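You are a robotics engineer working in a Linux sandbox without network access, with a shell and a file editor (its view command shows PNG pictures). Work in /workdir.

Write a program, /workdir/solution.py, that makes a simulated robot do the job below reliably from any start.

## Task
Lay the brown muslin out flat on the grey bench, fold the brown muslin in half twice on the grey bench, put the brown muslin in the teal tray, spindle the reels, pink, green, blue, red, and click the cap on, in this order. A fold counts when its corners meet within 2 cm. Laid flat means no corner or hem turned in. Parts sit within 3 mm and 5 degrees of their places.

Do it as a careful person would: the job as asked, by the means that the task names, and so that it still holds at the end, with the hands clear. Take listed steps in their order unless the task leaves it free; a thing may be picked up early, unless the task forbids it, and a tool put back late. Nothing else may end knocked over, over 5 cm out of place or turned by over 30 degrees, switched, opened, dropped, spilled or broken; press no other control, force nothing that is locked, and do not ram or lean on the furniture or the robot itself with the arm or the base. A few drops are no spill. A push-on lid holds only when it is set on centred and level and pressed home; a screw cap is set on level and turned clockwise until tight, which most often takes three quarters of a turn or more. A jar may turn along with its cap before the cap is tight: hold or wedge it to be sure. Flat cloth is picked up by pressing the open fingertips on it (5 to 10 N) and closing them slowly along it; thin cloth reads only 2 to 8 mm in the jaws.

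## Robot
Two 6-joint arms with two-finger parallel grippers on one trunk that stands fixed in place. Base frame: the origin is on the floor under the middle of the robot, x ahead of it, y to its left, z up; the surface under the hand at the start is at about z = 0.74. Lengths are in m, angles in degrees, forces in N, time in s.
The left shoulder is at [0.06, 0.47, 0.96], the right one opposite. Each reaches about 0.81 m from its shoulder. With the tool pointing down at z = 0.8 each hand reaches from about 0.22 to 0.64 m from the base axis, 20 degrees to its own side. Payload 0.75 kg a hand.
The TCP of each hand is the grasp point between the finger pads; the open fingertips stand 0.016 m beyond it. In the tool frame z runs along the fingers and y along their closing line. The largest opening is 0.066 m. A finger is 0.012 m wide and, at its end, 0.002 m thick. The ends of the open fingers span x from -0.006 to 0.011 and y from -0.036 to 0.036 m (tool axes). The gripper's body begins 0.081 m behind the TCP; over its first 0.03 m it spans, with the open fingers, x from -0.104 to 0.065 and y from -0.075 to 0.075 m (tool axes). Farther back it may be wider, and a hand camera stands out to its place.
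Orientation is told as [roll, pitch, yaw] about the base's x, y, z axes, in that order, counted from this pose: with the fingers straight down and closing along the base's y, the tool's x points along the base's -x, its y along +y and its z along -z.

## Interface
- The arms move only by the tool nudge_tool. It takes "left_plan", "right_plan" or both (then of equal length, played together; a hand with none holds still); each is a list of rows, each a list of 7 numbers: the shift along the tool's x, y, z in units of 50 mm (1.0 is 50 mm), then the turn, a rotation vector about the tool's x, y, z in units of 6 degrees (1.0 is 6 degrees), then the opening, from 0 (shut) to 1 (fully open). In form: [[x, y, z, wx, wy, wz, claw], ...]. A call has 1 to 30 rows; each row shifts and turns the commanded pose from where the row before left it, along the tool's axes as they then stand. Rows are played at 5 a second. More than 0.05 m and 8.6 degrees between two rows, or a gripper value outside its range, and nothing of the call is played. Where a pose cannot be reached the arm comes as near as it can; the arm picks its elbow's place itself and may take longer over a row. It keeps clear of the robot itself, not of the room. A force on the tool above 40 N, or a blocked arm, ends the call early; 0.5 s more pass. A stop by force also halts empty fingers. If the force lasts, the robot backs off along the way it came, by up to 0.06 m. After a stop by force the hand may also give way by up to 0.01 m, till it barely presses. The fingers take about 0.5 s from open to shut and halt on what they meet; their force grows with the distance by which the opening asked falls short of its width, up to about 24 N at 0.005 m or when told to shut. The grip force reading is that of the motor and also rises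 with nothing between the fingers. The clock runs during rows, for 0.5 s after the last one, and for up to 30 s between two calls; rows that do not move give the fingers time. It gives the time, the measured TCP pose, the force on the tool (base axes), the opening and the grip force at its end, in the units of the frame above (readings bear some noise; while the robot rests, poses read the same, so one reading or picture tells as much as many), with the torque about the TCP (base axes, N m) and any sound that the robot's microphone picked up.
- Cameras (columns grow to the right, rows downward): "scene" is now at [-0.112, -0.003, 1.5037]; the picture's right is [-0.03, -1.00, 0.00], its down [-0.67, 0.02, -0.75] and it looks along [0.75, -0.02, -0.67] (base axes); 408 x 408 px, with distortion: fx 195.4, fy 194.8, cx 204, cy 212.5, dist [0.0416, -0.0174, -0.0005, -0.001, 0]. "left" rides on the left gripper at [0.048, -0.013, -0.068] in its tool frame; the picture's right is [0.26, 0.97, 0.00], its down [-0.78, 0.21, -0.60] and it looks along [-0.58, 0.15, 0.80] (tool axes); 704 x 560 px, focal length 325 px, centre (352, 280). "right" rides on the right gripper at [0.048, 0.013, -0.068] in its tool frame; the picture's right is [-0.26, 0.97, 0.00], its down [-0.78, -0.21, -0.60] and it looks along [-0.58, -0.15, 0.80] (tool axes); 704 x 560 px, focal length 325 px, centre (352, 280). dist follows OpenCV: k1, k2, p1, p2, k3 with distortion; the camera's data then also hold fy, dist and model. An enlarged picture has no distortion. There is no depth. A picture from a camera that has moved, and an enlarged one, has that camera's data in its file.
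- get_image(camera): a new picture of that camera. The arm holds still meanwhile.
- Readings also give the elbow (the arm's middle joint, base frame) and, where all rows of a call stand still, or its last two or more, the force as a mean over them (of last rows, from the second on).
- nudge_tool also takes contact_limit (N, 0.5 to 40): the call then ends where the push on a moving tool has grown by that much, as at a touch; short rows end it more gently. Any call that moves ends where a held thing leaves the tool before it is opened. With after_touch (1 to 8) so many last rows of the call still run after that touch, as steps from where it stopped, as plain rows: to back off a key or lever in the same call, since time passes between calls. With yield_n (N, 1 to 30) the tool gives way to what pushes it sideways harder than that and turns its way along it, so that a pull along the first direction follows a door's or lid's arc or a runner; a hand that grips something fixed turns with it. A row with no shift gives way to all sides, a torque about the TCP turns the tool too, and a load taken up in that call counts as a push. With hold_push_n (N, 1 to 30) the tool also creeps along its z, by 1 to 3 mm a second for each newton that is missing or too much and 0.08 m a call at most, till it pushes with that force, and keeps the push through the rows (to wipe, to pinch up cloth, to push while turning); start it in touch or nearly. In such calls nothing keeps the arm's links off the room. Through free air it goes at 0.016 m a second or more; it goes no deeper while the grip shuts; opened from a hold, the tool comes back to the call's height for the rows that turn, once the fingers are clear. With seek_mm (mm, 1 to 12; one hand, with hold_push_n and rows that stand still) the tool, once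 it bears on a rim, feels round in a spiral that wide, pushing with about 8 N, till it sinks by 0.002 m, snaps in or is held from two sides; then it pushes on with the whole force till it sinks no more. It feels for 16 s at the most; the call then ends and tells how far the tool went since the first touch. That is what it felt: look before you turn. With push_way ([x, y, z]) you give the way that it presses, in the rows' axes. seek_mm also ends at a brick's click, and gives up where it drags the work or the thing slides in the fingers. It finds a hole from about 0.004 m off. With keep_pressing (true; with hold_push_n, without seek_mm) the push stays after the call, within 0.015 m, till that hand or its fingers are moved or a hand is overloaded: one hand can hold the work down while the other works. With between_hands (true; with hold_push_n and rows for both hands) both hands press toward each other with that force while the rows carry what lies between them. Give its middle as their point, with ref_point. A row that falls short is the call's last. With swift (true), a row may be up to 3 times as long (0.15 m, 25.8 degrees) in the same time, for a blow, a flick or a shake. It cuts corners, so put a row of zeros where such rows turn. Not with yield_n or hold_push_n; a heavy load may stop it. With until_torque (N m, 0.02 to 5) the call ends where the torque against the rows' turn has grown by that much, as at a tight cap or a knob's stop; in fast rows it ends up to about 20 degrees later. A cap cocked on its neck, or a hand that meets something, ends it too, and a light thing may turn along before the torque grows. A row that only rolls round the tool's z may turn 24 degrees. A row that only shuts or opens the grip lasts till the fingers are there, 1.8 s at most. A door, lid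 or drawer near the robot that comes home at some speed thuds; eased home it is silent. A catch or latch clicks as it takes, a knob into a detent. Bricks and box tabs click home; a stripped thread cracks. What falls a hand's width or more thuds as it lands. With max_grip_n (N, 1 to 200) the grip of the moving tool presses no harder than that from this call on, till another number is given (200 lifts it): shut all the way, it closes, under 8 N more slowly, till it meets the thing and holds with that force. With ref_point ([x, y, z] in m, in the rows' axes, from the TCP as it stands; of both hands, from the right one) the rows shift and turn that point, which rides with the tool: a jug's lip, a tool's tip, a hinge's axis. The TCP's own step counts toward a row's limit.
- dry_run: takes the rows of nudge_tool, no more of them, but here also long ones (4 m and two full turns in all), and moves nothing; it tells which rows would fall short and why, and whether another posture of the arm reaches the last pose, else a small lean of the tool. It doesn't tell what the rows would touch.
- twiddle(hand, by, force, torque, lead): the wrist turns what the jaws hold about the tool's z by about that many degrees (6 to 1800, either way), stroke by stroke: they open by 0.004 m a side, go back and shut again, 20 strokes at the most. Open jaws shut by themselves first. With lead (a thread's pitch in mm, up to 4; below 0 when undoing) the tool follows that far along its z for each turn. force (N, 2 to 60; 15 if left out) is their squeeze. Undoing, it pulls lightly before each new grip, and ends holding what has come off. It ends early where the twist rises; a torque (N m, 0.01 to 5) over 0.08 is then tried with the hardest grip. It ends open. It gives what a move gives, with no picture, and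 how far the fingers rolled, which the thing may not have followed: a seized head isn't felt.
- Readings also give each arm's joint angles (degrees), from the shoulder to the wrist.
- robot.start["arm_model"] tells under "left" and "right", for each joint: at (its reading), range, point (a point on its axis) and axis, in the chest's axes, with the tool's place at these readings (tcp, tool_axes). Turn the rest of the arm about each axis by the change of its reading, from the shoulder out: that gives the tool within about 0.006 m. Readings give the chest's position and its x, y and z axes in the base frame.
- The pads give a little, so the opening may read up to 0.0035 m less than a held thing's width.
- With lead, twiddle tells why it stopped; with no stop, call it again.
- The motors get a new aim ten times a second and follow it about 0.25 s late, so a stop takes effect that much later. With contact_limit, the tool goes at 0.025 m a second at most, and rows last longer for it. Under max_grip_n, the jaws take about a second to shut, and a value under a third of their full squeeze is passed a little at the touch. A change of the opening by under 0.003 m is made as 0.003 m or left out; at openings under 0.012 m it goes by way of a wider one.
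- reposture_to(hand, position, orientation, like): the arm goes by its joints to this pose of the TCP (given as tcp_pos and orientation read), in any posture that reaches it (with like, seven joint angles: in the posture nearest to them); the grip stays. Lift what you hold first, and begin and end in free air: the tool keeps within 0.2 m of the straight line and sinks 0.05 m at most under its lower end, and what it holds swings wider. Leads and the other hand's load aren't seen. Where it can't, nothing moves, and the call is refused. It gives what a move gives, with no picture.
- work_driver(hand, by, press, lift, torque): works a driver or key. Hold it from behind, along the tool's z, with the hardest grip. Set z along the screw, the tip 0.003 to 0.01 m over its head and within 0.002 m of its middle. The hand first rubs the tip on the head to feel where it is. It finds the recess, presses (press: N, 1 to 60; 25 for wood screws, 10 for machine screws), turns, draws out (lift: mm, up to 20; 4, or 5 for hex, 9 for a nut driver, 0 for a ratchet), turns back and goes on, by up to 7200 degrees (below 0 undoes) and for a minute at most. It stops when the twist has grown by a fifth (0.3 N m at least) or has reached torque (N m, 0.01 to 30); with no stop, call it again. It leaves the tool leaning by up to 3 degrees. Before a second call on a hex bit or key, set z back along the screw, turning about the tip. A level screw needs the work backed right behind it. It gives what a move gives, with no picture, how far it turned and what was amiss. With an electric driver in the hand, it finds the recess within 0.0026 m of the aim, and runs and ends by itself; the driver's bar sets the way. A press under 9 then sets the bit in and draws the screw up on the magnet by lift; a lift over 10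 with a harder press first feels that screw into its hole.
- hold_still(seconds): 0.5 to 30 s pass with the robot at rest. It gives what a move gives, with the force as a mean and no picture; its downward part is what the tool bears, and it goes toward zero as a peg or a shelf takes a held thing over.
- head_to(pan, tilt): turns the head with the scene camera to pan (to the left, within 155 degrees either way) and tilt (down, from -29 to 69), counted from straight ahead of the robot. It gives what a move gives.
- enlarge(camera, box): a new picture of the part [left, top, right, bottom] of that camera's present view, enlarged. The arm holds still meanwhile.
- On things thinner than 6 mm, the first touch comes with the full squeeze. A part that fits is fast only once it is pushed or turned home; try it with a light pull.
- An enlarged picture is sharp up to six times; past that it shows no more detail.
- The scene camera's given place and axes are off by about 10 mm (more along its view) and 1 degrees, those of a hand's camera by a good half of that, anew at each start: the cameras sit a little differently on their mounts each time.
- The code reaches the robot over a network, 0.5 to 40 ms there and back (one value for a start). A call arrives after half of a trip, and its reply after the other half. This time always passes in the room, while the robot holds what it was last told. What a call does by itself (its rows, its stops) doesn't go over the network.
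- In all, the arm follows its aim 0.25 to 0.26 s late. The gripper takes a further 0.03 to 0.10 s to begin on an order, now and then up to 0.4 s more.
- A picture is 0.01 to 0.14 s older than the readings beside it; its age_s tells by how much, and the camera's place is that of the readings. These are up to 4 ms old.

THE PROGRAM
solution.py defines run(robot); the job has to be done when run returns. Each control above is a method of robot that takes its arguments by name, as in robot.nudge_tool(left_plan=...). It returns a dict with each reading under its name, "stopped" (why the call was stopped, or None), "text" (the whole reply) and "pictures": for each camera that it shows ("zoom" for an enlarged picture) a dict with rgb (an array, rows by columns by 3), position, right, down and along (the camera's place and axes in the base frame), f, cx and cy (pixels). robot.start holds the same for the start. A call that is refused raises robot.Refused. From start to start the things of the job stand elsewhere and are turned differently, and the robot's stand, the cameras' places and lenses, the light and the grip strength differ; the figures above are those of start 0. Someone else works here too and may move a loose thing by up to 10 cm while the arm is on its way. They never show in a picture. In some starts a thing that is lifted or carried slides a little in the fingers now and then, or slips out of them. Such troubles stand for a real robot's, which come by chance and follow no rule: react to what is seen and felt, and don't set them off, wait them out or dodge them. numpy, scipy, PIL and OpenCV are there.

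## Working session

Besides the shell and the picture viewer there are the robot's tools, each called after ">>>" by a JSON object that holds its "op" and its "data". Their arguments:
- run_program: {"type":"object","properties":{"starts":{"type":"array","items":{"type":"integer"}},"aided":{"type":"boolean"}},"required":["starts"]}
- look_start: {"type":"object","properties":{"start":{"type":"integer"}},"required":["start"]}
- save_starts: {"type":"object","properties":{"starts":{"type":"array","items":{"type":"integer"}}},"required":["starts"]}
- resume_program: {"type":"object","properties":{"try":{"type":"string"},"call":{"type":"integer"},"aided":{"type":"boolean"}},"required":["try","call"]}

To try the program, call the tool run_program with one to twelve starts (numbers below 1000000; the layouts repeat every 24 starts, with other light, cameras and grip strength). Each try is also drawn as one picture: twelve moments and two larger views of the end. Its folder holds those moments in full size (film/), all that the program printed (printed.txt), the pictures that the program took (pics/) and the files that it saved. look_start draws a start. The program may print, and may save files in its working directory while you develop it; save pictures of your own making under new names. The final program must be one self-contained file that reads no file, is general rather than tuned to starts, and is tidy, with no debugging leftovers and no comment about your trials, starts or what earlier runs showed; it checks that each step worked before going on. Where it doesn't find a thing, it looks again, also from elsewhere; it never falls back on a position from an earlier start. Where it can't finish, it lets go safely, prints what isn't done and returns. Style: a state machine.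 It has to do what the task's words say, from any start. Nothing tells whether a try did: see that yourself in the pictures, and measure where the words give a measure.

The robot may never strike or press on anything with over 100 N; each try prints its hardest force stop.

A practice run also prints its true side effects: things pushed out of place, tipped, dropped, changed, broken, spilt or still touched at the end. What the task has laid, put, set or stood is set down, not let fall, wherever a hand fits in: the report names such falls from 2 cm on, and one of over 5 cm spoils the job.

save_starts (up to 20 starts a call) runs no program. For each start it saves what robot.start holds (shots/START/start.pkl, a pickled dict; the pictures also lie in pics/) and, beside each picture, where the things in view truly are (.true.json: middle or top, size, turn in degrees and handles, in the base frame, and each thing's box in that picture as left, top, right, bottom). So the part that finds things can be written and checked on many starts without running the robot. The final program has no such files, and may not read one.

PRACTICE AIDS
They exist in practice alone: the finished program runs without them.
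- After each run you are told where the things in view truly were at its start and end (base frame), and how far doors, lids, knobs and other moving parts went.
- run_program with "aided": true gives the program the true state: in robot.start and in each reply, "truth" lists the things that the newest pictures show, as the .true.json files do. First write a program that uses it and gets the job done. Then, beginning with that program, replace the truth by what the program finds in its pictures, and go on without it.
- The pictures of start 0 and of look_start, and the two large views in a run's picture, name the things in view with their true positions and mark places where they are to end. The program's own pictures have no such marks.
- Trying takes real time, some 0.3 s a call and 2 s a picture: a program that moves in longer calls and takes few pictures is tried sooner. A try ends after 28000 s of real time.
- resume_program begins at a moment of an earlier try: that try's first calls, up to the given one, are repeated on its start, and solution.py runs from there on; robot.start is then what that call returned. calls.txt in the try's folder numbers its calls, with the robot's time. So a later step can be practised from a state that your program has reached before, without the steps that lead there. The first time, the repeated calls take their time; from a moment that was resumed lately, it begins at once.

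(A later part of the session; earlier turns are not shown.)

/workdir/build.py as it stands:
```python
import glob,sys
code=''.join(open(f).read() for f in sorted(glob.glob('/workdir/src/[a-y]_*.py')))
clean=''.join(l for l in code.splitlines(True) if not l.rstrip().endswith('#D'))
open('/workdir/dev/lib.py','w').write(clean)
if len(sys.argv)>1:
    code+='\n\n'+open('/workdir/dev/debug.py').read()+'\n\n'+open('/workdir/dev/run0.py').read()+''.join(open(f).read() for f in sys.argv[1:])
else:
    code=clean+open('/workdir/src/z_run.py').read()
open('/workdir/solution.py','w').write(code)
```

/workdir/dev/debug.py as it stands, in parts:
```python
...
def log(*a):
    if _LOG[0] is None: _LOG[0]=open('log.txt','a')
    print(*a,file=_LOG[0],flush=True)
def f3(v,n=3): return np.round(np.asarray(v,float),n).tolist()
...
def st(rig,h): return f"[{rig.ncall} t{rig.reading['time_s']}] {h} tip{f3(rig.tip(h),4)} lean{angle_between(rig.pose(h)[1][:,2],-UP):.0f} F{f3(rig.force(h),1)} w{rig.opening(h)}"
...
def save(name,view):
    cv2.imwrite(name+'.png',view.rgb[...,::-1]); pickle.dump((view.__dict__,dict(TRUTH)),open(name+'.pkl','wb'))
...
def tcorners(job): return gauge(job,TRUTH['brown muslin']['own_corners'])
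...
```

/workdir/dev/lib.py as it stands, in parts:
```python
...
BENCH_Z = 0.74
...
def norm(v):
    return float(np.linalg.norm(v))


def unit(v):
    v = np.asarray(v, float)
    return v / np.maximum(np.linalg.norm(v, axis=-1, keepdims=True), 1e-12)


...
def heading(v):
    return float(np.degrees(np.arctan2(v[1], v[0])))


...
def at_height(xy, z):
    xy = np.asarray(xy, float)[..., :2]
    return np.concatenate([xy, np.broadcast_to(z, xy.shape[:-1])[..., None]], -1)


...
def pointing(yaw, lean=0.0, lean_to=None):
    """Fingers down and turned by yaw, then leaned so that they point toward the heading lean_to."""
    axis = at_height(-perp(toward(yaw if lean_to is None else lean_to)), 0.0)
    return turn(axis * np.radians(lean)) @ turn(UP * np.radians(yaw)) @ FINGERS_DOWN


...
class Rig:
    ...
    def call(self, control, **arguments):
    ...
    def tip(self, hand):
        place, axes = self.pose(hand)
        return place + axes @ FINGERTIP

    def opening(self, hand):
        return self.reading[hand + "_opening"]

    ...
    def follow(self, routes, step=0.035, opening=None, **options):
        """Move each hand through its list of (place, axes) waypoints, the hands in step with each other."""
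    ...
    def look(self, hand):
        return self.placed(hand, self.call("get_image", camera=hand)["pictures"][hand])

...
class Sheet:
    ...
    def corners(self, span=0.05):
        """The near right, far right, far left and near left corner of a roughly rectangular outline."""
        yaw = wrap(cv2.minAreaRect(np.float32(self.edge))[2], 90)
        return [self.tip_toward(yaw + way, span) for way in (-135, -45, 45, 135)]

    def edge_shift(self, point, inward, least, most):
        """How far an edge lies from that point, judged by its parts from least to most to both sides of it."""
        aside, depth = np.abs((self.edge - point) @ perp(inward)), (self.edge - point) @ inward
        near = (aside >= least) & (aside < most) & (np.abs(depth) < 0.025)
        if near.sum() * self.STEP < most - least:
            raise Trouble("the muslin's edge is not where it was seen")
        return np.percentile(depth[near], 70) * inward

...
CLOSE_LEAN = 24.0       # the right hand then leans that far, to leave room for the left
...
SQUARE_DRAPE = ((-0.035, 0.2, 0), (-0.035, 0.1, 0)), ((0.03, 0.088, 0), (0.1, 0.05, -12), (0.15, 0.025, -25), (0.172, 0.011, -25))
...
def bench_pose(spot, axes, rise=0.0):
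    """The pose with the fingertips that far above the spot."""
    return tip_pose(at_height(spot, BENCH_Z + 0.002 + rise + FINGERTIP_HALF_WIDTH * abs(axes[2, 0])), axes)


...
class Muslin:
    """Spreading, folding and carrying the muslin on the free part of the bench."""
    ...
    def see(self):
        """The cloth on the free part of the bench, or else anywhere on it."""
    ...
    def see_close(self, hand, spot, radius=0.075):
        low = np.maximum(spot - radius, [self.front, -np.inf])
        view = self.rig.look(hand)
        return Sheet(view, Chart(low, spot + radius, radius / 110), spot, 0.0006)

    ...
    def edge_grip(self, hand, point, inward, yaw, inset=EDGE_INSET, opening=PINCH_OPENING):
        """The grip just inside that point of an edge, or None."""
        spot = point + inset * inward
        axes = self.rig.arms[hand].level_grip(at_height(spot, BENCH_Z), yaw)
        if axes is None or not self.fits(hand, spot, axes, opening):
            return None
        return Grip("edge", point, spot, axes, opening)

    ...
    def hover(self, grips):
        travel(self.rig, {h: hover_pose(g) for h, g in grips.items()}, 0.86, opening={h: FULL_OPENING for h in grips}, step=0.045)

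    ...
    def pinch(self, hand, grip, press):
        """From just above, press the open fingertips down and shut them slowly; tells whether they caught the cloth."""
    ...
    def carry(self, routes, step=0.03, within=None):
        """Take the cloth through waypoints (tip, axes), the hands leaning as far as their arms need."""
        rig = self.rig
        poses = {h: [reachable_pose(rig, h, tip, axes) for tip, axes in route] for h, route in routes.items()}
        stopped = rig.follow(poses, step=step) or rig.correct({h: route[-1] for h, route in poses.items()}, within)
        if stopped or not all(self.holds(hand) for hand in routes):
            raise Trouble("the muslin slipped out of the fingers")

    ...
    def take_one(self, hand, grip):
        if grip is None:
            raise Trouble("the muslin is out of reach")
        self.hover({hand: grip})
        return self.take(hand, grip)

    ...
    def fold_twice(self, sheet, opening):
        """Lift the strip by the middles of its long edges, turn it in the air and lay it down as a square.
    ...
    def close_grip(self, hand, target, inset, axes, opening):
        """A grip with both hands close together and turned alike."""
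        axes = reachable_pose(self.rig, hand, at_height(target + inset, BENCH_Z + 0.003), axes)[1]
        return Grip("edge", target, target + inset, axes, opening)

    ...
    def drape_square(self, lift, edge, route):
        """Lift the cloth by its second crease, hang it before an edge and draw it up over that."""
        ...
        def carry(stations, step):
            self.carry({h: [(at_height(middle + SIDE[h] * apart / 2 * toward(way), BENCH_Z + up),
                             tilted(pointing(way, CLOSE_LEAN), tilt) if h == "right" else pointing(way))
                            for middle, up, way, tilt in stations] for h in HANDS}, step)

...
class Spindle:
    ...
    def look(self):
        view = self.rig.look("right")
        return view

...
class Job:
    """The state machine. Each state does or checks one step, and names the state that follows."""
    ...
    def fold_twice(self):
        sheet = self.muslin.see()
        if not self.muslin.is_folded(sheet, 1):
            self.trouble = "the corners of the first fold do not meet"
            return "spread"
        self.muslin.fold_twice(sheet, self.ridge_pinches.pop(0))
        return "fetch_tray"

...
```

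```bash
cd /workdir; cat src/b_rig.py src/e_handling.py; diff /tmp/src_145/g_muslin.py src/g_muslin.py
```

```text
# ---------------------------------------------------------------- moving and looking

class Rig:
    """The robot, spoken to in true base-frame poses."""

    def __init__(self, robot):
        self.robot = robot
        self.reading = dict(robot.start)
        self.arms = {h: Arm(h, robot.start) for h in HANDS}
        self.aim = {h: read_pose(self.reading, h) for h in HANDS}
        self.lead = {h: np.zeros(6) for h in HANDS}
        self.jaws = {h: self.opening(h) for h in HANDS}
        self.scene_error = np.zeros(6)
        self.scene = None
        self.grey = {}

    def call(self, control, **arguments):
        try:
            reply = getattr(self.robot, control)(**arguments)
        except self.robot.Refused as refusal:
            self.aim = {h: read_pose(self.reading, h) for h in HANDS}
            raise Trouble(f"{control} was refused: {refusal}") from refusal
        self.reading.update(reply)
        return reply

    def pose(self, hand):
        return self.arms[hand].true_pose(*read_pose(self.reading, hand))

    def tip(self, hand):
        place, axes = self.pose(hand)
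        return place + axes @ FINGERTIP

    def opening(self, hand):
        return self.reading[hand + "_opening"]

    def force(self, hand):
        return np.array(self.reading[hand + "_contact_force"], float)

    def aimed_pose(self, hand):
        return self.arms[hand].true_pose(*self.aim[hand])

    def rows_along(self, hand, path):
        """Rows for a path, with every joint's command leading by its dead band in the way that it turns."""
        arm, rows = self.arms[hand], []
        sent = arm.turned(self.aim[hand], self.lead[hand])
        for place, axes, opening in path:
            last, aim = self.aim[hand], arm.pose_to_read(place, axes)
            room = 1 - max(norm(aim[0] - last[0]) / 0.05, norm(rotvec_of(last[1].T @ aim[1])) / 0.15)
            band = arm.dead_band(place)
            swing = np.clip(8 * arm.turns_between(last, aim), -2.5 * room * band, 2.5 * room * band)
            self.aim[hand], self.jaws[hand] = aim, opening
            self.lead[hand] = np.clip(self.lead[hand] + swing, -band, band)
            (place, axes), sent = sent, arm.turned(aim, self.lead[hand])
            rows.append([float(x) for x in (*(axes.T @ (sent[0] - place) / 0.05), *(np.degrees(rotvec_of(axes.T @ sent[1])) / 6),
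                                            np.clip(opening / FULL_OPENING, 0, 1))])
        return rows

    def anchor(self, hand):
        """Count the next rows from where the hand has got to, so that what it fell short by is made up for."""
        arm, here = self.arms[hand], read_pose(self.reading, hand)
        band = arm.dead_band(here[0])
        self.lead[hand] = np.clip(self.lead[hand] + arm.turns_between(here, self.aim[hand]), -band, band)
        self.aim[hand] = here

    def play(self, paths, pressing=False, **options):
        """Play equally long lists of (place, axes, opening); tells why the motion was stopped, if it was."""
        plans = {hand + "_plan": self.rows_along(hand, path) for hand, path in paths.items()}
        stopped = None
        for first in range(0, len(next(iter(plans.values()))), 30):
            stopped = self.call("nudge_tool", **{key: plan[first:first + 30] for key, plan in plans.items()}, **options)["stopped"]
            if stopped:
                break
        if stopped or not pressing:
            for hand in paths:
                self.anchor(hand)
        return stopped

    def follow(self, routes, step=0.035, opening=None, **options):
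        """Move each hand through its list of (place, axes) waypoints, the hands in step with each other."""
        routes = {h: [self.aimed_pose(h)] + list(route) for h, route in routes.items()}
        legs = [max(max(norm(r[i + 1][0] - r[i][0]) / step, norm(rotvec_of(r[i][1].T @ r[i + 1][1])) / 0.1, 0.05)
                    for r in routes.values()) for i in range(len(next(iter(routes.values()))) - 1)]
        count = int(np.ceil(sum(legs)))
        pace = np.r_[0.5, np.ones(count - 1), 0.5] if count > 1 else np.ones(1)
        progress = np.interp(np.cumsum(pace) / pace.sum() * sum(legs), np.r_[0, np.cumsum(legs)], range(len(legs) + 1))
        paths = {}
        for hand, route in routes.items():
            width = (opening or {}).get(hand, self.jaws[hand])
            paths[hand] = []
            for t in progress:
                i = min(int(t), len(legs) - 1)
                (p0, a0), (p1, a1) = route[i], route[i + 1]
                place, axes = p0 + (t - i) * (p1 - p0), a0 @ turn((t - i) * rotvec_of(a0.T @ a1))
                paths[hand].append((place, axes, width))
        return self.play(paths, **options)

    def move(self, goals, within=None, **options):
        """Move each hand straight to its (place, axes)."""
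        return self.follow({h: [goal] for h, goal in goals.items()}, **options) or self.correct(goals, within)

    def correct(self, goals, within):
        """Make up for what is left of a motion, until the fingertips are within that distance of their goals."""
        for _ in range(4 if within else 0):
            off = {h: [(p, a)] for h, (p, a) in goals.items() if norm(self.tip(h) - p - a @ FINGERTIP) > within}
            stopped = self.follow(off) if off else None
            if stopped or not off:
                return stopped
        return None

    def set_jaws(self, openings, rows=1, **options):
        """Open or shut the jaws in so many rows, while the hands stand still."""
        plans = {hand + "_plan": [[0.0] * 6 + [float(np.clip(w / FULL_OPENING, 0, 1))]
                                  for w in np.linspace(self.jaws[hand], width, rows + 1)[1:]]
                 for hand, width in openings.items()}
        self.jaws.update(openings)
        return self.call("nudge_tool", **plans, **options)["stopped"]

    def placed(self, camera, picture):
        """The picture as a View from where its camera truly is."""
        view = View(picture)
        view.grey = self.grey.get(camera)
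        if camera == "scene":
            return view.moved(view.place + self.scene_error[:3], turn(self.scene_error[3:]) @ view.axes)
        place, axes = self.pose(camera)
        offset, mount = self.arms[camera].camera_mount()
        return view.moved(place + axes @ offset, axes @ mount)

    def look(self, hand):
        return self.placed(hand, self.call("get_image", camera=hand)["pictures"][hand])

    def enlarge(self, camera, whole, points, margin=0.0):
        """An enlarged picture of the part of the whole view that holds the points."""
        uv = whole.project(points).reshape(-1, 2)
        pad = margin * whole.focal[0] / float(np.min(whole.depth(points)))
        half = np.clip(np.max((np.ptp(uv, axis=0) / 2 + pad) / whole.size), 1 / 12, 0.5) * whole.size
        middle = np.clip((uv.min(0) + uv.max(0)) / 2, half, whole.size - half)
        box = [float(x) for x in np.r_[middle - half, middle + half]]
        return self.placed(camera, self.call("enlarge", camera=camera, box=box)["pictures"]["zoom"])

    def scene_view(self, points, margin=0.0):
        return self.enlarge("scene", self.scene, points, margin)


# ---------------------------------------------------------------- moves that several steps share

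PARKED = {"left": (np.array([0.31, 0.50, 1.04]), pointing(0)), "right": (np.array([0.36, -0.42, 1.02]), pointing(0))}


def reachable_pose(rig, hand, tip, axes):
    """The pose with the fingertips at tip, leaned from these axes as far as the arm needs, its body clear of the bench."""
    leaned = rig.arms[hand].leaned_to_reach(np.asarray(tip, float), axes)
    if leaned is None:
        raise Trouble(f"the {hand} hand cannot reach {np.round(tip, 2)}")
    place, _ = tip_pose(tip, leaned)
    return place + UP * max(0.008 - clearance(hand, (place, leaned), 0.0, ()), 0.0), leaned


def travel(rig, goals, height, **options):
    """Go up to that height, across, and down to the goals."""
    routes = {}
    for hand, (place, axes) in goals.items():
        here, now = rig.pose(hand)
        routes[hand] = [reachable_pose(rig, hand, at_height(p + a @ FINGERTIP, max(height, (p + a @ FINGERTIP)[2])), a)
                        for p, a in ((here, now), (place, axes))] + [(place, axes)]
    stopped = rig.follow(routes, **options)
    if stopped or any(norm(rig.pose(hand)[0] - place) > 0.025 for hand, (place, _) in goals.items()):
        raise Trouble(f"a hand did not get to its goal ({stopped or 'fell short'})")


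def park(rig, hands=HANDS):
    away = [h for h in hands if norm(rig.pose(h)[0] - PARKED[h][0]) > 0.03]
    if away:
        travel(rig, {h: PARKED[h] for h in away}, 0.93, step=0.045)


def withdraw(rig):
    """Open and park both hands, by way of their joints if there is no straight way."""
    rig.set_jaws({h: np.clip(rig.opening(h) + 0.014, 0.03, FULL_OPENING) for h in HANDS})
    for hand in HANDS:
        try:
            park(rig, [hand])
        except Trouble:
            place, axes = rig.pose(hand)
            rig.move({hand: (at_height(place, max(place[2], 0.98)), axes)})
            rig.call("reposture_to", hand=hand, position=[float(x) for x in PARKED[hand][0]], orientation=[0.0, 0.0, 0.0])
            rig.aim[hand], rig.lead[hand] = read_pose(rig.reading, hand), np.zeros(6)


def pushing_down(rig, hand, force):
    return {"hold_push_n": force, "push_way": [float(x) for x in -rig.pose(hand)[1][2]]}


def slide_tray(rig, tray, goals):
    """Take the tray by its left wall and slide it through the goals (x, y, yaw)."""
    def grip(pose, z):
        outward = perp(toward(pose[2]))
        return tip_pose(at_height(pose[:2] + outward * (TRAY_SIZE / 2 - 0.003), z), pointing(pose[2]))

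    low = BENCH_Z + 0.017
    travel(rig, {"left": grip(tray, low + 0.035)}, 0.88, opening={"left": 0.028})
    rig.move({"left": grip(tray, low + 0.03)}, within=0.002)
    stopped = rig.move({"left": grip(tray, low)}, step=0.015)
    rig.set_jaws({"left": 0.0}, rows=2)
    log('  tray gripped', st(rig, 'left'))  #D
    held = not stopped and 0.002 < rig.opening("left") < 0.009
    if held:
        rig.follow({"left": [grip(goal, low) for goal in goals]}, step=0.018)
        rig.move({"left": grip(goals[-1], low)}, step=0.015)
    rig.set_jaws({"left": 0.022})
    place, axes = rig.pose("left")
    rig.move({"left": (place + 0.06 * UP, axes)})
    park(rig)
    if not held:
        raise Trouble("the fingers missed the tray's wall")
15,17c15,19
< FOUR_LAYERS = 0.002     # the least that they read in the jaws
< # Opening and height of fingers that close in on a pleat.
< PLEAT_FUNNEL = ((0.05, 0.024), (0.034, 0.021), (0.022, 0.017), (0.015, 0.013))
---
> STRIP_WITHIN_REACH = 0.267      # the least x at which the right hand so reaches the hems
> FOUR_LAYERS = 0.0024, 0.0065    # what they read in the jaws; more is a fold that stands crosswise and holds them apart
> RIDGE_PINCHES = 0.042, 0.032, 0.038     # the openings to try for the pinch that raises the ridge of the second fold
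> # How far the strip has been drawn, and the opening and height of the fingers that keep its pleat upright.
> PLEAT_GUIDE = ((0.025, 0.024, 0.013), (0.05, 0.02, 0.013), (0.06, 0.02, 0.013), (0.07, 0.02, 0.013))
111c113
<         return (all(abs(tip.angle - 90) < 22 and tip.blunt < 0.014 for tip in tips) and -0.016 - slack < over.min()
---
>         return (all(abs(tip.angle - 90) < 28 and tip.blunt < 0.014 for tip in tips) and -0.018 - slack < over.min()
158c160
<     def edge_grip(self, hand, point, inward, yaw, inset=EDGE_INSET):
---
>     def edge_grip(self, hand, point, inward, yaw, inset=EDGE_INSET, opening=PINCH_OPENING):
162c164
<         if axes is None or not self.fits(hand, spot, axes, PINCH_OPENING):
---
>         if axes is None or not self.fits(hand, spot, axes, opening):
164c166
<         return Grip("edge", point, spot, axes, PINCH_OPENING)
---
>         return Grip("edge", point, spot, axes, opening)
271a274,275
>         with contextlib.suppress(Trouble):
>             park(rig, [OTHER[h] for h in holding if OTHER[h] not in holding])
291c295,296
<         if self.is_flat_but_near(sheet) and moves[-2:] != ["slide"] * 2:
---
>         middle = (far_left.corner[1] + far_right.corner[1]) / 2
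>         if self.is_flat_but_near(sheet) and middle < self.place[1] + CLOTH_SIDE / 2 + 0.015 and moves[-2:] != ["slide"] * 2:
293c298
<             self.slide(sheet, (far_left.corner[1] + far_right.corner[1]) / 2)
---
>             self.slide(sheet, middle)
364c369,371
<         """Lay the cloth out as a triangle; the left hand then changes over to the hem that juts out of it."""
---
>         """Lay the cloth out as a triangle; the left hand then changes over to the hem that juts out of it.
> 
>         The right hand keeps its corner hanging free, since it would stay creased if it were folded under."""
372,373c379,381
<         routes = {h: [(np.array([self.front + 0.31 - 0.25 * back, self.right + 0.04 + apart * (h == "left"), BENCH_Z + 0.25 * up]),
<                        axes[h]) for back, up in LAY_ROUTE] for h in HANDS}
---
>         lowest = {"left": 0.0, "right": FLAP + 0.02}
>         routes = {h: [(np.array([self.front + 0.31 - 0.25 * back, self.right + 0.04 + apart * (h == "left"),
>                                  BENCH_Z + max(0.25 * up, lowest[h])]), axes[h]) for back, up in LAY_ROUTE] for h in HANDS}
471a480,498
>         self.drape_strip(grips, min(norm(grips["left"].spot - grips["right"].spot) - 0.002, CLOTH_SIDE - 0.026))
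> 
>     @staticmethod
>     def is_strip(sheet):
>         """Whether the cloth still lies folded once, if with a pleat across it."""
>         near_right, far_right, far_left, near_left = (tip.corner for tip in sheet.corners())
>         return (0.37 < sheet.share < 0.54 and norm(far_left - far_right) > 0.26 and abs(heading(far_left - far_right) - 90) < 25
>                 and max(abs(norm(end) - CLOTH_SIDE / 2) for end in (far_left - near_left, far_right - near_right)) < 0.02)
> 
>     def smooth_strip(self, sheet):
>         """Lift the cloth by the ends of its first crease and lay it down anew."""
>         near_right, far_right, far_left, near_left = (tip.corner for tip in sheet.corners())
>         grips = {}
>         for hand, end, inward in (("left", far_left, unit(near_left - far_left)), ("right", far_right, unit(near_right - far_right))):
>             aside = SIDE[hand] * perp(inward)
>             grips[hand] = self.close_grip(hand, end, 0.006 * inward + 0.016 * aside, tilted(pointing(heading(aside)), -10), 0.03)
>         self.drape_strip(self.take_crease(grips, {h: (0.0005, FOUR_LAYERS[1]) for h in HANDS}), CLOTH_SIDE - 0.035)
> 
>     def drape_strip(self, grips, apart):
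475,476c502,504
<         apart = norm(grips["left"].spot - grips["right"].spot) - 0.002
<         self.drape(self.right + 0.16, apart, {h: pointing(-SIDE[h] * 90) for h in HANDS}, FOLDED_DRAPE)
---
>         hang, draw = FOLDED_DRAPE
>         draw += ((draw[-1][0] + max(STRIP_WITHIN_REACH - self.front, 0.001), draw[-1][1]),)
>         self.drape(self.right + 0.16, apart, {h: pointing(-SIDE[h] * 90) for h in HANDS}, (hang, draw))
480c508
<     def fold_twice(self, sheet):
---
>     def fold_twice(self, sheet, opening):
483,484c511,512
<         A pinch at the hems would take the top layer alone. So the left hand pinches the crease and draws it along
<         the bench, which raises a pleat through both layers for the right hand."""
---
>         A pinch at the hems would take the top layer alone. So the left hand pinches the crease, which raises a ridge
>         through both layers, and the right hand takes that."""
486,497c514,521
<         crease = (far_left + far_right) / 2
<         along = unit(crease - (near_left + near_right) / 2)
<         left = self.take_one("left", self.edge_grip("left", crease, -along, heading(along), 0.009))
<         for pull in (0.05, 0.025):
<             start = self.rig.tip("left")[:2]
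<             self.carry({"left": [(at_height(start + way * along, BENCH_Z + 0.008), left.axes) for way in (0.0, pull)]}, 0.02)
<             near_right, _, _, near_left = (tip.corner for tip in self.see().corners())
<             log('  pleat', f3(CLOTH_SIDE - norm(near_left - near_right)))  #D
<             if CLOTH_SIDE - norm(near_left - near_right) > 0.048:
<                 break
<         hems = (near_left + near_right) / 2
<         self.take_pleat(self.close_grip("right", hems, 0.015 * along, pointing(heading(along), CLOSE_LEAN), PLEAT_FUNNEL[0][0]), along)
---
>         crease, hems = (far_left + far_right) / 2, (near_left + near_right) / 2
>         along = unit(crease - hems)
>         left = self.take_one("left", self.edge_grip("left", crease, -along, heading(along), 0.009, opening))
>         self.carry({"left": [(at_height(left.spot, BENCH_Z + 0.008), left.axes)]})
>         near_right, _, _, near_left = (tip.corner for tip in self.see().corners())
>         log('  pleat', opening, f3(CLOTH_SIDE - norm(near_left - near_right)), f3(((near_left + near_right) / 2 - hems) * 1000, 0))  #D
>         hems += perp(along) * (perp(along) @ ((near_left + near_right) / 2 - hems))
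>         self.take_pleat(left, self.close_grip("right", hems, 0.015 * along, pointing(heading(along), CLOSE_LEAN), 0.026), along)
501a526,549
>     def take_pleat(self, left, right, along):
>         """The left hand draws the strip along, so that the ridge grows into a pleat. The right fingers go with it,
>         clear of the flat cloth, and keep it upright; then they come down and shut at its foot."""
>         rig = self.rig
>         self.hover({"right": right})
>         spot = right.spot + self.see_close("right", right.spot).edge_shift(right.target, along, 0.02, 0.05)
>         rig.move({"right": bench_pose(spot, right.axes, PLEAT_GUIDE[0][2])}, within=0.002, opening={"right": right.opening}, step=0.015)
>         save(f'g{rig.ncall:03d}', rig.look("right"))  #D
>         for pull, opening, rise in PLEAT_GUIDE:
>             here = spot + 0.9 * pull * along
>             axes = reachable_pose(rig, "right", at_height(here, BENCH_Z + 0.003), right.axes)[1]
>             rig.move({"left": bench_pose(left.spot + pull * along, left.axes, 0.006), "right": bench_pose(here, axes, rise)},
>                      step=0.01, opening={"right": opening})
>             if pull >= 0.05:
>                 log('  guide', f3(here), st(rig, "right")); save(f'g{rig.ncall:03d}', rig.look("right"))  #D
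>                 rig.move({"right": bench_pose(here, axes, 0.003)}, within=0.002, step=0.01, opening={"right": 0.015})
>                 rig.set_jaws({"right": 0.0})
>                 log('  pleat shut', st(rig, "right"), [round(1000 * norm((p - rig.tip('right'))[:2])) for p in (peek(rig, 'shut') or tcorners(rig))] if TRUTH else ''); save(f'g{rig.ncall:03d}', rig.look("right"))  #D
>                 if FOUR_LAYERS[0] <= rig.opening("right") <= FOUR_LAYERS[1]:
>                     return
>                 rig.set_jaws({"right": opening})
>                 rig.move({"right": bench_pose(here, axes, rise)}, step=0.01)
>         raise Trouble("the fingers did not catch all layers")
> 
507,537c555,559
<     def take_pleat(self, grip, along):
<         """Shut the right hand's fingers round the pleat without pressing on it, which would drag the top layer.
< 
<         They narrow as they come down, which stands the pleat upright, and shut at its foot."""
<         rig = self.rig
<         self.hover({"right": grip})
<         spot = grip.spot + self.see_close("right", grip.spot).edge_shift(grip.target, along, 0.03, 0.06)
<         funnel = [(*bench_pose(spot, grip.axes, rise), width) for width, rise in PLEAT_FUNNEL for _ in range(2)]
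<         for rise in (0.003, 0.001, 0.0):
<             rig.move({"right": funnel[0][:2]}, within=0.0015, opening={"right": grip.opening}, step=0.015)
<             rig.play({"right": funnel[2:]})
<             save(f'g{rig.ncall:03d}', rig.look("right"))  #D
<             rig.move({"right": bench_pose(spot, grip.axes, rise)}, within=0.0015, step=0.005)
<             log('  ridge', f3(grip.spot), f3(spot - grip.spot), st(rig, "right"))  #D
<             rig.set_jaws({"right": 0.0})
<             log('  shut', st(rig, "right")); save(f'g{rig.ncall:03d}', rig.look("right"))  #D
<             if rig.opening("right") >= FOUR_LAYERS:
<                 return
<             rig.set_jaws({"right": funnel[-1][2]})
<         raise Trouble("the fingers did not catch all layers")
< 
<     def lay_in_tray(self, sheet, tray):
<         """Lift the square by the ends of its crease and lay it in the tray, which stands beside it.
< 
<         The hands are tilted, so that one finger scoops the crease off the bench before the other touches the top layer."""
<         _, far_right, far_left, _ = (tip.corner for tip in sheet.corners())
<         along = unit(far_left - far_right)
<         inward, yaw = perp(along), heading(along)
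<         grips = {"left": self.close_grip("left", far_left, 0.006 * inward - 0.022 * along, tilted(pointing(yaw), -10), 0.03),
<                  "right": self.close_grip("right", far_right, 0.011 * inward + 0.016 * along,
<                                           tilted(pointing(yaw, CLOSE_LEAN + 2), -25), 0.034)}
---
>     def take_crease(self, grips, readings):
>         """Take a crease by its ends, so that the jaws read within these limits. The hands are tilted, so that one finger
>         scoops it off the bench before the other touches the top layer."""
>         rig, along = self.rig, unit(grips["left"].target - grips["right"].target)
>         inward = perp(along)
540c562
<             for _ in range(3):
---
>             for deeper in (0.0, 0.003, -0.002, 0.005):
544,546c566,573
<                 grip = grip._replace(target=grip.target + shift, spot=grip.spot + shift)
<                 if self.pinch(hand, grip, 4.0):
<                     break
---
>                 grips[hand] = grip = grip._replace(target=grip.target + shift, spot=grip.spot + shift)
>                 if self.pinch(hand, grip._replace(spot=grip.spot + deeper * inward), 4.0):
>                     if readings[hand][0] <= rig.opening(hand) <= readings[hand][1]:
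>                         break
>                     rig.move({hand: bench_pose(grip.spot, grip.axes, 0.005)}, step=0.01)
>                     rig.set_jaws({hand: 0.022}, rows=2)
>                     rig.move({hand: (rig.pose(hand)[0] + 0.025 * UP, grip.axes)}, step=0.02)
>                     rig.move({hand: hover_pose(grip)}, opening={hand: FULL_OPENING})
549a577,587
>         return grips
> 
>     def lay_in_tray(self, sheet, tray):
>         """Lift the square by the ends of its crease and lay it in the tray, which stands beside it."""
>         _, far_right, far_left, _ = (tip.corner for tip in sheet.corners())
>         along = unit(far_left - far_right)
>         inward, yaw = perp(along), heading(along)
>         self.take_crease({"left": self.close_grip("left", far_left, 0.006 * inward - 0.022 * along, tilted(pointing(yaw), -10), 0.03),
>                           "right": self.close_grip("right", far_right, 0.011 * inward + 0.016 * along,
>                                                    tilted(pointing(yaw, CLOSE_LEAN + 2), -25), 0.034)},
>                          {"left": (0.0005, FOUR_LAYERS[1]), "right": FOUR_LAYERS})
```

```bash
cd /workdir; cat > dev/t55.py <<'EOF'
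def STOP(job,t): return job.state!='fold_twice' or t>5
def _pop():
    L=open('/workdir/dev/queue.txt').read().splitlines(); open('/workdir/dev/queue.txt','w').write('\n'.join(L[1:])); return eval('dict('+L[0]+')')
def pk(rig,tag):
    save(f'g{rig.ncall:03d}', rig.look("right")); rig.call('get_image',camera='scene'); c=tcorners(rig); t=rig.tip('right')
    log('>>',tag,[round(1000*norm((p-t)[:2])) for p in c],f3((c[:,1]-t[1])*1000,0),'w',rig.opening('left'),st(rig,'right'))
def f2(self,sheet,o=None):
    V=_pop(); log(V); rig=self.rig; self.square_middle=min(self.right+0.088,0.03)
    near_right, far_right, far_left, near_left = (tip.corner for tip in sheet.corners())
    crease, hems = (far_left + far_right) / 2, (near_left + near_right) / 2
    along = unit(crease - hems)
    if V.get('left'):
        left = self.take_one("left", self.edge_grip("left", crease, -along, heading(along), 0.009, V['left']))
        self.carry({"left": [(at_height(left.spot, BENCH_Z + 0.006), left.axes)]})
    right = self.close_grip("right", hems, 0 * along, pointing(heading(along), CLOSE_LEAN), V['w'])
    self.hover({"right": right})
    for inset in V['insets']:
        spot = right.spot + self.see_close("right", right.spot).edge_shift(hems, along, 0.0, 0.03)
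        log('inset',inset,f3(spot))
        if self.pinch('right',right._replace(spot=spot+inset*along),V.get('press',4.0)): break
    pk(rig,'shut')
    if V.get('left') and rig.opening('right')>0.0023:
        self.drape_square(((0.0, 0.11), (0.0, 0.2)), np.array([self.front, self.square_middle]), SQUARE_DRAPE)
    else:
        rig.follow({"right":[bench_pose(spot, right.axes, 0.04)]},step=0.02); pk(rig,'up')
Muslin.fold_twice=f2
def ft(self):
    self.muslin.fold_twice(self.muslin.see()); return 'fetch_tray'
Job.fold_twice=ft
EOF
cat > dev/queue.txt <<'EOF'
w=0.03,insets=(0.001,0.003,0.005,0.007),left=0.036
EOF
python build.py dev/t55.py; python dev/names.py; cat dev/run0.py; cat dev/debug.py
```

```text
UNUSED _copy
UNUSED persistent_id
UNUSED persistent_load
UNUSED reducer_override
def run(robot):
    job=Job.__new__(Job)
    if not restore(job,robot): job.__init__(robot)
    t0=job.rig.reading['time_s']
    while job.state!='done' and not STOP(job,job.rig.reading['time_s']-t0):
        try: job.step()
        except Exception: log(traceback.format_exc()); return
        checkpoint(job,job.state)
import time, pickle, traceback, os
_LOG=[None]
def log(*a):
    if _LOG[0] is None: _LOG[0]=open('log.txt','a')
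    print(*a,file=_LOG[0],flush=True)
def f3(v,n=3): return np.round(np.asarray(v,float),n).tolist()
TRUTH={}
_call=Rig.call
def _logged(self,control,**k):
    r=_call(self,control,**k); self.ncall=getattr(self,'ncall',0)+1
    for t in r.get('truth') or []: TRUTH[t['name']]=t
    if r.get('stopped'): log('   STOP',self.ncall,r['stopped'][:150])
    return r
Rig.call=_logged
def st(rig,h): return f"[{rig.ncall} t{rig.reading['time_s']}] {h} tip{f3(rig.tip(h),4)} lean{angle_between(rig.pose(h)[1][:,2],-UP):.0f} F{f3(rig.force(h),1)} w{rig.opening(h)}"
import glob as _glob, copy as _copy
def checkpoint(job,name):
    rig=job.rig; robot=rig.robot; rig.robot=None; rig.reading.pop('pictures',None)
    f=open(f'ck_{rig.ncall:04d}_{name}.pkl','wb'); _P(f).dump((dict(job.__dict__),TRUTH)); f.close(); rig.robot=robot
    open('ck.txt','a').write(f"{rig.ncall} {name} {rig.reading['time_s']} {' '.join(map(str,list(rig.reading['left_tcp_pos'])+list(rig.reading['right_tcp_pos'])))}\n")
    log('== checkpoint',rig.ncall,name,rig.reading['time_s'])
class _P(pickle.Pickler):
    def persistent_id(self,o):
        return o.__name__ if isinstance(o,type) and globals().get(o.__name__) is o and o.__module__==Trouble.__module__ else None
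    def reducer_override(self,o):
        t=type(o)
        if isinstance(o,Exception): return str,(str(o),)
        if t.__module__==Trouble.__module__ and globals().get(t.__name__) is t and not isinstance(o,(type,tuple)):
            import copyreg; return copyreg._reconstructor,(t,object,None),o.__dict__
        return NotImplemented
class _U(pickle.Unpickler):
    def persistent_load(self,n): return globals()[n]
def restore(job,robot):
    JOB[0]=job
    s=robot.start
    if s['time_s']<1: return None
    key=np.r_[s['time_s']*0.01,s['left_tcp_pos'],s['right_tcp_pos']]; c=[]
    for f in _glob.glob('/workdir/runs/*_start'+os.getcwd().split('start')[-1].split('_')[0]+'*/ck.txt'):
        for l in open(f):
            w=l.split(); c.append((round(norm(np.array(w[2:],float)*np.r_[0.01,np.ones(6)]-key),4),-int(f.split('/')[-2][:3]),f[:-6]+f'ck_{int(w[0]):04d}_{w[1]}.pkl',w[1]))
    d,_,f,name=min(c); log('restore',f,d)
    state,T=_U(open(f,'rb')).load(); job.__dict__.update(state); TRUTH.update(T); job.rig.robot=robot
    if d>0.003:
        rig=job.rig; rig.reading.update({k:v for k,v in s.items() if k!='pictures'})
        for h in HANDS: rig.aim[h]=read_pose(s,h); rig.jaws[h]=rig.opening(h) if rig.opening(h)>0.012 else 0.0
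        rig.lead={h:np.zeros(6) for h in HANDS}; rig.ncall=500
    return name
def save(name,view):
    cv2.imwrite(name+'.png',view.rgb[...,::-1]); pickle.dump((view.__dict__,dict(TRUTH)),open(name+'.pkl','wb'))
def gauge(job,p):
    job=getattr(job,'rig',job)
    B=np.array(TRUTH['small project board']['centre']); p=np.asarray(p,float)
    return (p-B)@turn(UP*np.radians(wrap(job.board[2],180))).T+np.r_[job.board[:2],B[2]]
def tcorners(job): return gauge(job,TRUTH['brown muslin']['own_corners'])
_play=Rig.play
def _checked(self,paths,**k):
    for h,p in paths.items():
        sp=[self.arms[h].spare(a,b) for a,b,_ in p]
        pg=min(platform_gap((a,b)) for a,b,_ in p[::3]+p[-1:])
        if pg<0.003: log('   PLATFORM',h,f3(pg))
        if min(sp)<-1: log('   REACH',h,f3(min(sp),1),f3(p[int(np.argmin(sp))][0]))
    if len(paths)==2:
        ha=min(hands_apart({'left':l[:2],'right':r[:2]}) for l,r in list(zip(paths['left'],paths['right']))[::-3])
    else:
        h=next(iter(paths)); o=self.pose(OTHER[h]); ha=min(hands_apart({h:l[:2],OTHER[h]:o}) for l in paths[h][::-3])
    if ha<0.02: log('   HANDS',f3(ha))
    return _play(self,paths,**k)
Rig.play=_checked

def snap(rig,sh):
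    name=f's{rig.ncall:03d}'; save(name,sh.view)
    m=TRUTH.get('brown muslin')
    log(name,'share',f3(sh.share,2),*[f"({t.corner[0]:.3f},{t.corner[1]:.3f} a{t.angle:.0f} c{t.crooked*1000:.1f} b{t.blunt*1000:.1f})" for t in sh.corners()])
    if m: log('     true',f3(tcorners(rig)),'open',m['lies_open'],'top',m['top_z'])

def peek(rig,tag,pairs=((0,1),(3,2))):
    if not TRUTH: return
    rig.call('get_image',camera='scene'); c=tcorners(rig)
    log('  ',tag,*[f3((c[a]-c[b])*1000,0) for a,b in pairs],'low',*[f3(c[b][:2]) for a,b in pairs],'top',TRUTH['brown muslin']['top_z'])

PAIRS={-1:((0,1),(3,2)),1:((0,2),(1,2),(3,2))}; JOB=[None]
_travel=travel
def travel(rig,goals,height,**k):
    try: return _travel(rig,goals,height,**k)
    except Trouble:
        log('   TRAVEL',{h:(f3(p),round(yaw_of(a)),round(lean_of(a)),'at',f3(rig.pose(h)[0]),round(yaw_of(rig.pose(h)[1])),rig.reading[h+'_joint angles']) for h,(p,a) in goals.items()},rig.reading.get('text','')[:60]); raise
```

>>> {"op": "resume_program", "data": {"try": "146_start12", "call": 341, "aided": true}}

```text
start 12: the program ran to its end; ended at 617 s after 66 calls; force stops 0; side effects: ck tray was pushed out of place; picture: runs/157_start12/film.png
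truly, at the start (base frame, m): brown muslin middle [0.494, 0.033, 0.765], its own corners [[0.455, 0.028, 0.743], [0.511, -0.055, 0.751], [0.499, 0.109, 0.772], [0.479, 0.162, 0.741]], 17% lying open; grey bench top [0.63, 0.085, 0.74], turned -90.0 degrees; tray top [0.469, 0.299, 0.745], turned -88.0 degrees; pink lace reel middle [0.295, -0.105, 0.756], turned 167.0 degrees; green lace reel middle [0.37, -0.334, 0.756], turned 179.0 degrees; blue lace reel middle [0.344, -0.193, 0.76], turned -66.0 degrees; red lace reel middle [0.32, -0.268, 0.76], turned -90.0 degrees; wooden end cap middle [0.37, -0.09, 0.749], turned -159.0 degrees; small project board middle [0.42, -0.22, 0.744], turned -90.0 degrees; reel spindle middle [0.51, -0.195, 0.805], turned -90.0 degrees; teal tray middle [0.469, 0.299, 0.755], turned -88.0 degrees
truly, at the end (base frame, m): brown muslin middle [0.404, 0.097, 0.763], its own corners [[0.402, 0.039, 0.752], [0.371, 0.052, 0.741], [0.397, 0.153, 0.741], [0.397, 0.152, 0.74]], 15% lying open; grey bench top [0.63, 0.085, 0.74], turned -90.0 degrees; tray top [0.367, 0.623, 0.745], turned -90.0 degrees; pink lace reel middle [0.295, -0.105, 0.756], turned 167.0 degrees; green lace reel middle [0.37, -0.334, 0.756], turned 179.0 degrees; blue lace reel middle [0.344, -0.193, 0.76], turned -66.0 degrees; red lace reel middle [0.32, -0.268, 0.76], turned -90.0 degrees; wooden end cap middle [0.37, -0.09, 0.749], turned -159.0 degrees; teal tray middle [0.367, 0.623, 0.755], turned -90.0 degrees; small project board middle [0.42, -0.22, 0.744], turned -90.0 degrees; reel spindle middle [0.51, -0.195, 0.805], turned -90.0 degrees; yellow t-shirt middle [0.593, 0.6, 0.772], its own corners (two of the hem, then the upper outer ends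) [[0.514, 0.595, 0.741], [0.586, 0.603, 0.741], [0.642, 0.501, 0.741], [0.538, 0.676, 0.741]], the middle of its top edge [0.677, 0.577, 0.745], 20% lying open
```

```bash
cd /workdir; cat runs/157_start12/log.txt; ls runs/157_start12; cat dev/pv2.py
```

```text
restore /workdir/runs/146_start12/ck_0341_fold_twice.pkl 0.0002
s342 share 0.51 (0.282,-0.072 a95 c1.8 b4.8) (0.448,-0.068 a103 c1.8 b2.4) (0.463,0.281 a85 c1.3 b1.9) (0.284,0.281 a95 c0.8 b0.0)
     true [[0.285, -0.071, 0.748], [0.298, -0.073, 0.741], [0.283, 0.278, 0.748], [0.285, 0.283, 0.741]] open 0.5 top 0.756
{'w': 0.03, 'insets': (0.001, 0.003, 0.005, 0.007), 'left': 0.036}
  pressed edge [0.444, 0.106] yaw 1 [349 t551.3] left tip[0.4433, 0.1065, 0.7445] lean0 F[-0.9, 0.1, 6.8] w0.0357
  shut [351 t555.4] left tip[0.4434, 0.1073, 0.7628] lean0 F[0.2, -0.6, -2.4] w0.0018
inset 0.001 [0.286, 0.104]
  pressed edge [0.287, 0.104] yaw 1 [361 t565.4] right tip[0.2845, 0.1042, 0.746] lean25 F[-0.3, -3.2, 6.0] w0.029
  shut [363 t568.5] right tip[0.2876, 0.1046, 0.7699] lean25 F[2.5, 7.6, -2.2] w0.0
inset 0.003 [0.286, 0.104]
  pressed edge [0.289, 0.104] yaw 1 [373 t576.4] right tip[0.2869, 0.1038, 0.7457] lean24 F[0.5, -0.6, 6.1] w0.0294
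  shut [375 t580.7] right tip[0.289, 0.1037, 0.7704] lean25 F[2.5, 8.5, -2.0] w0.0
inset 0.005 [0.286, 0.104]
  pressed edge [0.291, 0.104] yaw 1 [385 t588.2] right tip[0.2908, 0.1037, 0.747] lean25 F[1.3, 0.8, 8.3] w0.0296
  shut [387 t592.1] right tip[0.2932, 0.1017, 0.7625] lean25 F[2.3, 8.3, -2.6] w0.0
inset 0.007 [0.288, 0.104]
  pressed edge [0.295, 0.104] yaw 1 [394 t598.0] right tip[0.2946, 0.1058, 0.7475] lean25 F[2.6, 5.5, 8.9] w0.0291
  shut [396 t601.5] right tip[0.2948, 0.1038, 0.7694] lean25 F[1.4, 1.9, -2.7] w0.0
>> shut [162, 169, 170, 175] [-161.0, -166.0, 169.0, 174.0] w 0.0018 [400 t602.8] right tip[0.2765, 0.1044, 0.8027] lean26 F[2.3, 8.4, -1.2] w0.0659
TROUBLE fold_twice the muslin slipped out of the fingers
== checkpoint 407 smooth_strip 617.4
calls.txt
ck.txt
ck_0407_smooth_strip.pkl
film
film.png
g351.pkl
g351.png
g363.pkl
g363.png
g375.pkl
g375.png
g387.pkl
g387.png
g396.pkl
g396.png
g398.pkl
g398.png
h344.pkl
h344.png
h355.pkl
h355.png
h366.pkl
h366.png
h378.pkl
h378.png
h390.pkl
h390.png
log.txt
pics
printed.txt
s342.pkl
s342.png
solution.py
import cv2,numpy as np,glob,sys
rows=[]
for d in sys.argv[1:]:
    d,_,r=d.partition(':'); lo,hi=map(int,r.split('-'))
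    F=sorted((f for f in glob.glob(f'runs/{d}/[ghs][0-9]*.png') if lo<=int(f.split('/')[-1][1:-4])<=hi),key=lambda f:int(f.split('/')[-1][1:-4]))[:6]
    T=[]
    for f in F:
        im=cv2.imread(f); im=cv2.resize(im[0:430,100:640] if im.shape[1]==704 else im[100:330,70:358],(330,264),interpolation=cv2.INTER_CUBIC); cv2.putText(im,d[4:]+' '+f.split('/')[-1][:-4],(5,20),0,0.6,(0,0,255),2); T.append(im)
    while len(T)<6: T.append(T[0]*0)
    rows.append(np.hstack(T))
cv2.imwrite('view/a.png',np.vstack(rows))
```

```bash
cd /workdir; python - <<'EOF'
import cv2,numpy as np
F=['h355','g363','h366','g375','h378','g387','h390','g396']
T=[]
for f in F:
    im=cv2.imread(f'runs/157_start12/{f}.png')[60:400,130:600]; cv2.putText(im,f,(5,20),0,0.6,(0,0,255),2); T.append(im)
cv2.imwrite('view/a.png',np.vstack([np.hstack(T[:4]),np.hstack(T[4:])]))
EOF
```

```text
(no output)
```

View /workdir/view/a.png

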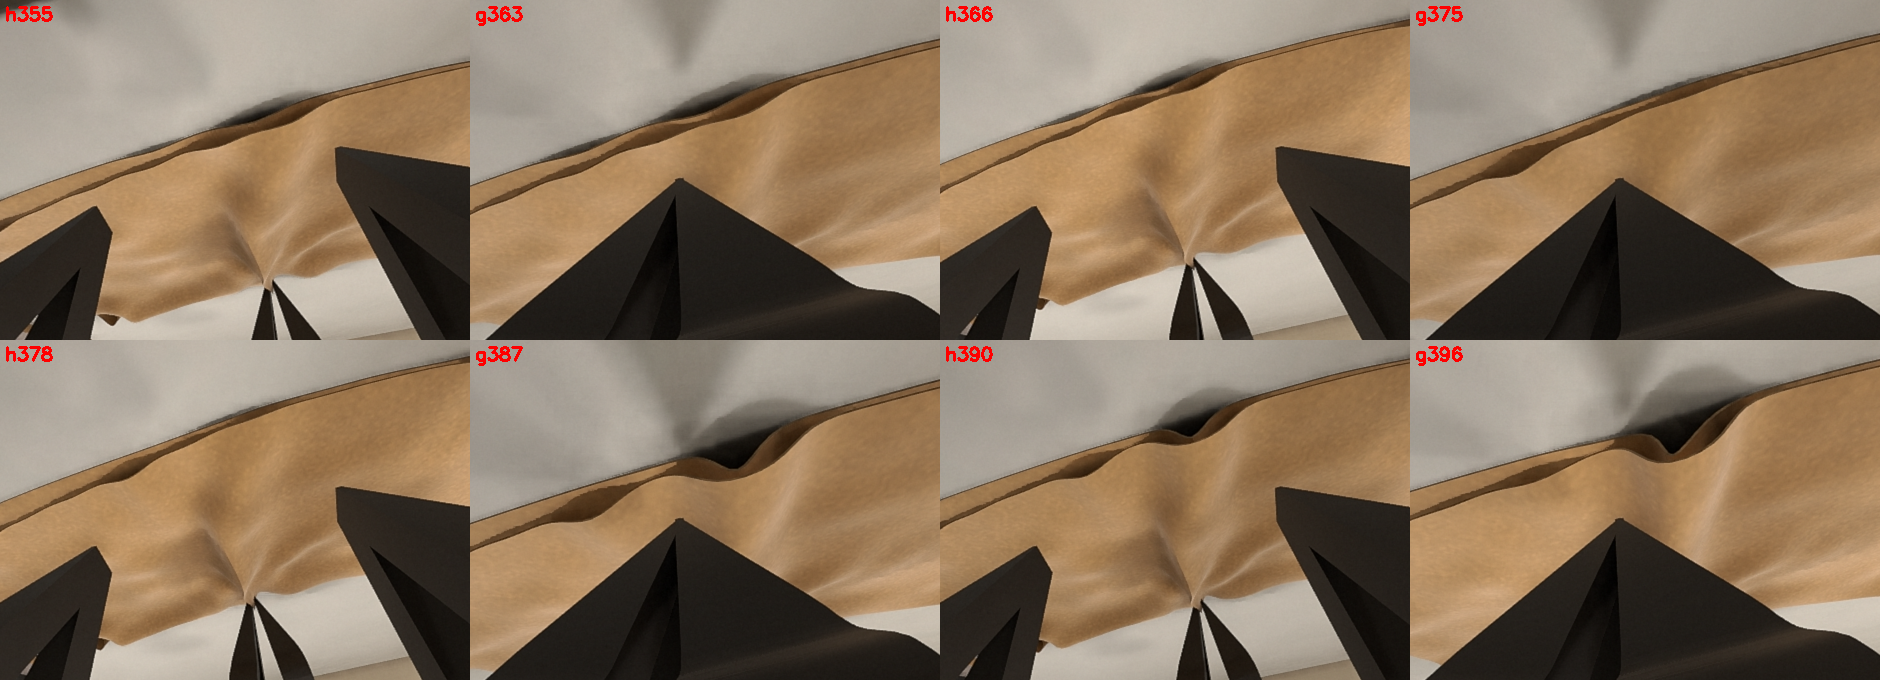

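```bash
cd /workdir; python - <<'EOF'
import glob,re,numpy as np
for f in sorted(glob.glob('runs/1[45]5_start*/log.txt')):
    L=open(f).read().splitlines()
    for i,l in enumerate(L):
        if l.startswith('   once'):
            sm=any('ridge' in x or 'TROUBLE fold_twice' in x for x in L[max(i-40,0):i])
            for m in L[i:i+8]:
                if m.startswith('     true'):
                    c=np.array(eval(m[m.index('['):m.index(']]')+2]))
                    o=[]
                    for side in (c[c[:,1]<c[:,1].mean()],c[c[:,1]>c[:,1].mean()]):
                        if len(side)!=2: o.append('?'); continue
                        lo,hi=side[np.argsort(side[:,2])]
                        o.append(f"margin {1000*(hi[0]-lo[0]):4.0f} dy {1000*(hi[1]-lo[1]):4.0f} dz {1000*(hi[2]-lo[2]):3.0f}")
                    print(f[5:16],'S' if sm else ' ',*o,sep=' | '); break
EOF
```

```text
145_start0/ |   | margin   -3 dy   -4 dz   3 | margin   -4 dy   -2 dz   0
145_start1/ |   | margin    0 dy   -8 dz   5 | margin    5 dy   10 dz   2
145_start1/ |   | margin    0 dy    5 dz   3 | margin   -8 dy   11 dz   4
145_start12 |   | margin   -6 dy    4 dz   2 | margin   -1 dy    3 dz   2
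145_start14 |   | margin   -2 dy   -4 dz   0 | margin   -4 dy  -16 dz   1
145_start17 |   | margin   -5 dy   -1 dz   1 | margin   -2 dy    0 dz   1
145_start17 |   | margin   -4 dy    2 dz   2 | margin    1 dy   -3 dz   5
145_start2/ |   | margin   -2 dy   -6 dz   2 | margin    0 dy    7 dz   1
145_start5/ |   | margin   -4 dy    4 dz   2 | margin    3 dy    1 dz   3
145_start8/ |   | margin   -1 dy    7 dz   1 | margin    2 dy   -1 dz  13
145_start9/ |   | margin    0 dy   -4 dz   3 | margin   -3 dy  -11 dz   4
155_start10 |   | margin   -7 dy   -3 dz   3 | margin   -2 dy   -1 dz   5
155_start13 |   | margin   -3 dy   -7 dz   1 | margin   -3 dy   -5 dz   1
155_start13 | S | margin   14 dy  -13 dz   1 | margin   -5 dy  -10 dz   1
155_start13 | S | margin   30 dy   -9 dz   2 | margin   20 dy   -7 dz   1
155_start16 |   | margin   -2 dy    5 dz   1 | margin   -1 dy    2 dz   2
155_start18 |   | margin    4 dy   -8 dz   1 | margin   -3 dy  -12 dz   4
155_start19 |   | margin   -2 dy   -7 dz   1 | margin   -2 dy   -9 dz   3
155_start19 | S | margin    0 dy   -7 dz   1 | margin   -1 dy   -8 dz   3
155_start20 |   | margin   -2 dy    8 dz   1 | margin   -2 dy    3 dz   6
155_start23 |   | margin    3 dy    6 dz   0 | margin   -5 dy  -11 dz   4
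155_start6/ |   | margin   -3 dy   -5 dz   3 | margin    0 dy  -12 dz   0
155_start6/ | S | margin    1 dy   -5 dz   3 | margin    0 dy  -10 dz   0
155_start6/ | S | margin   20 dy  -10 dz   3 | margin   -1 dy   17 dz   1
155_start7/ |   | margin   -1 dy    3 dz   2 | margin   -3 dy   -1 dz   4
```

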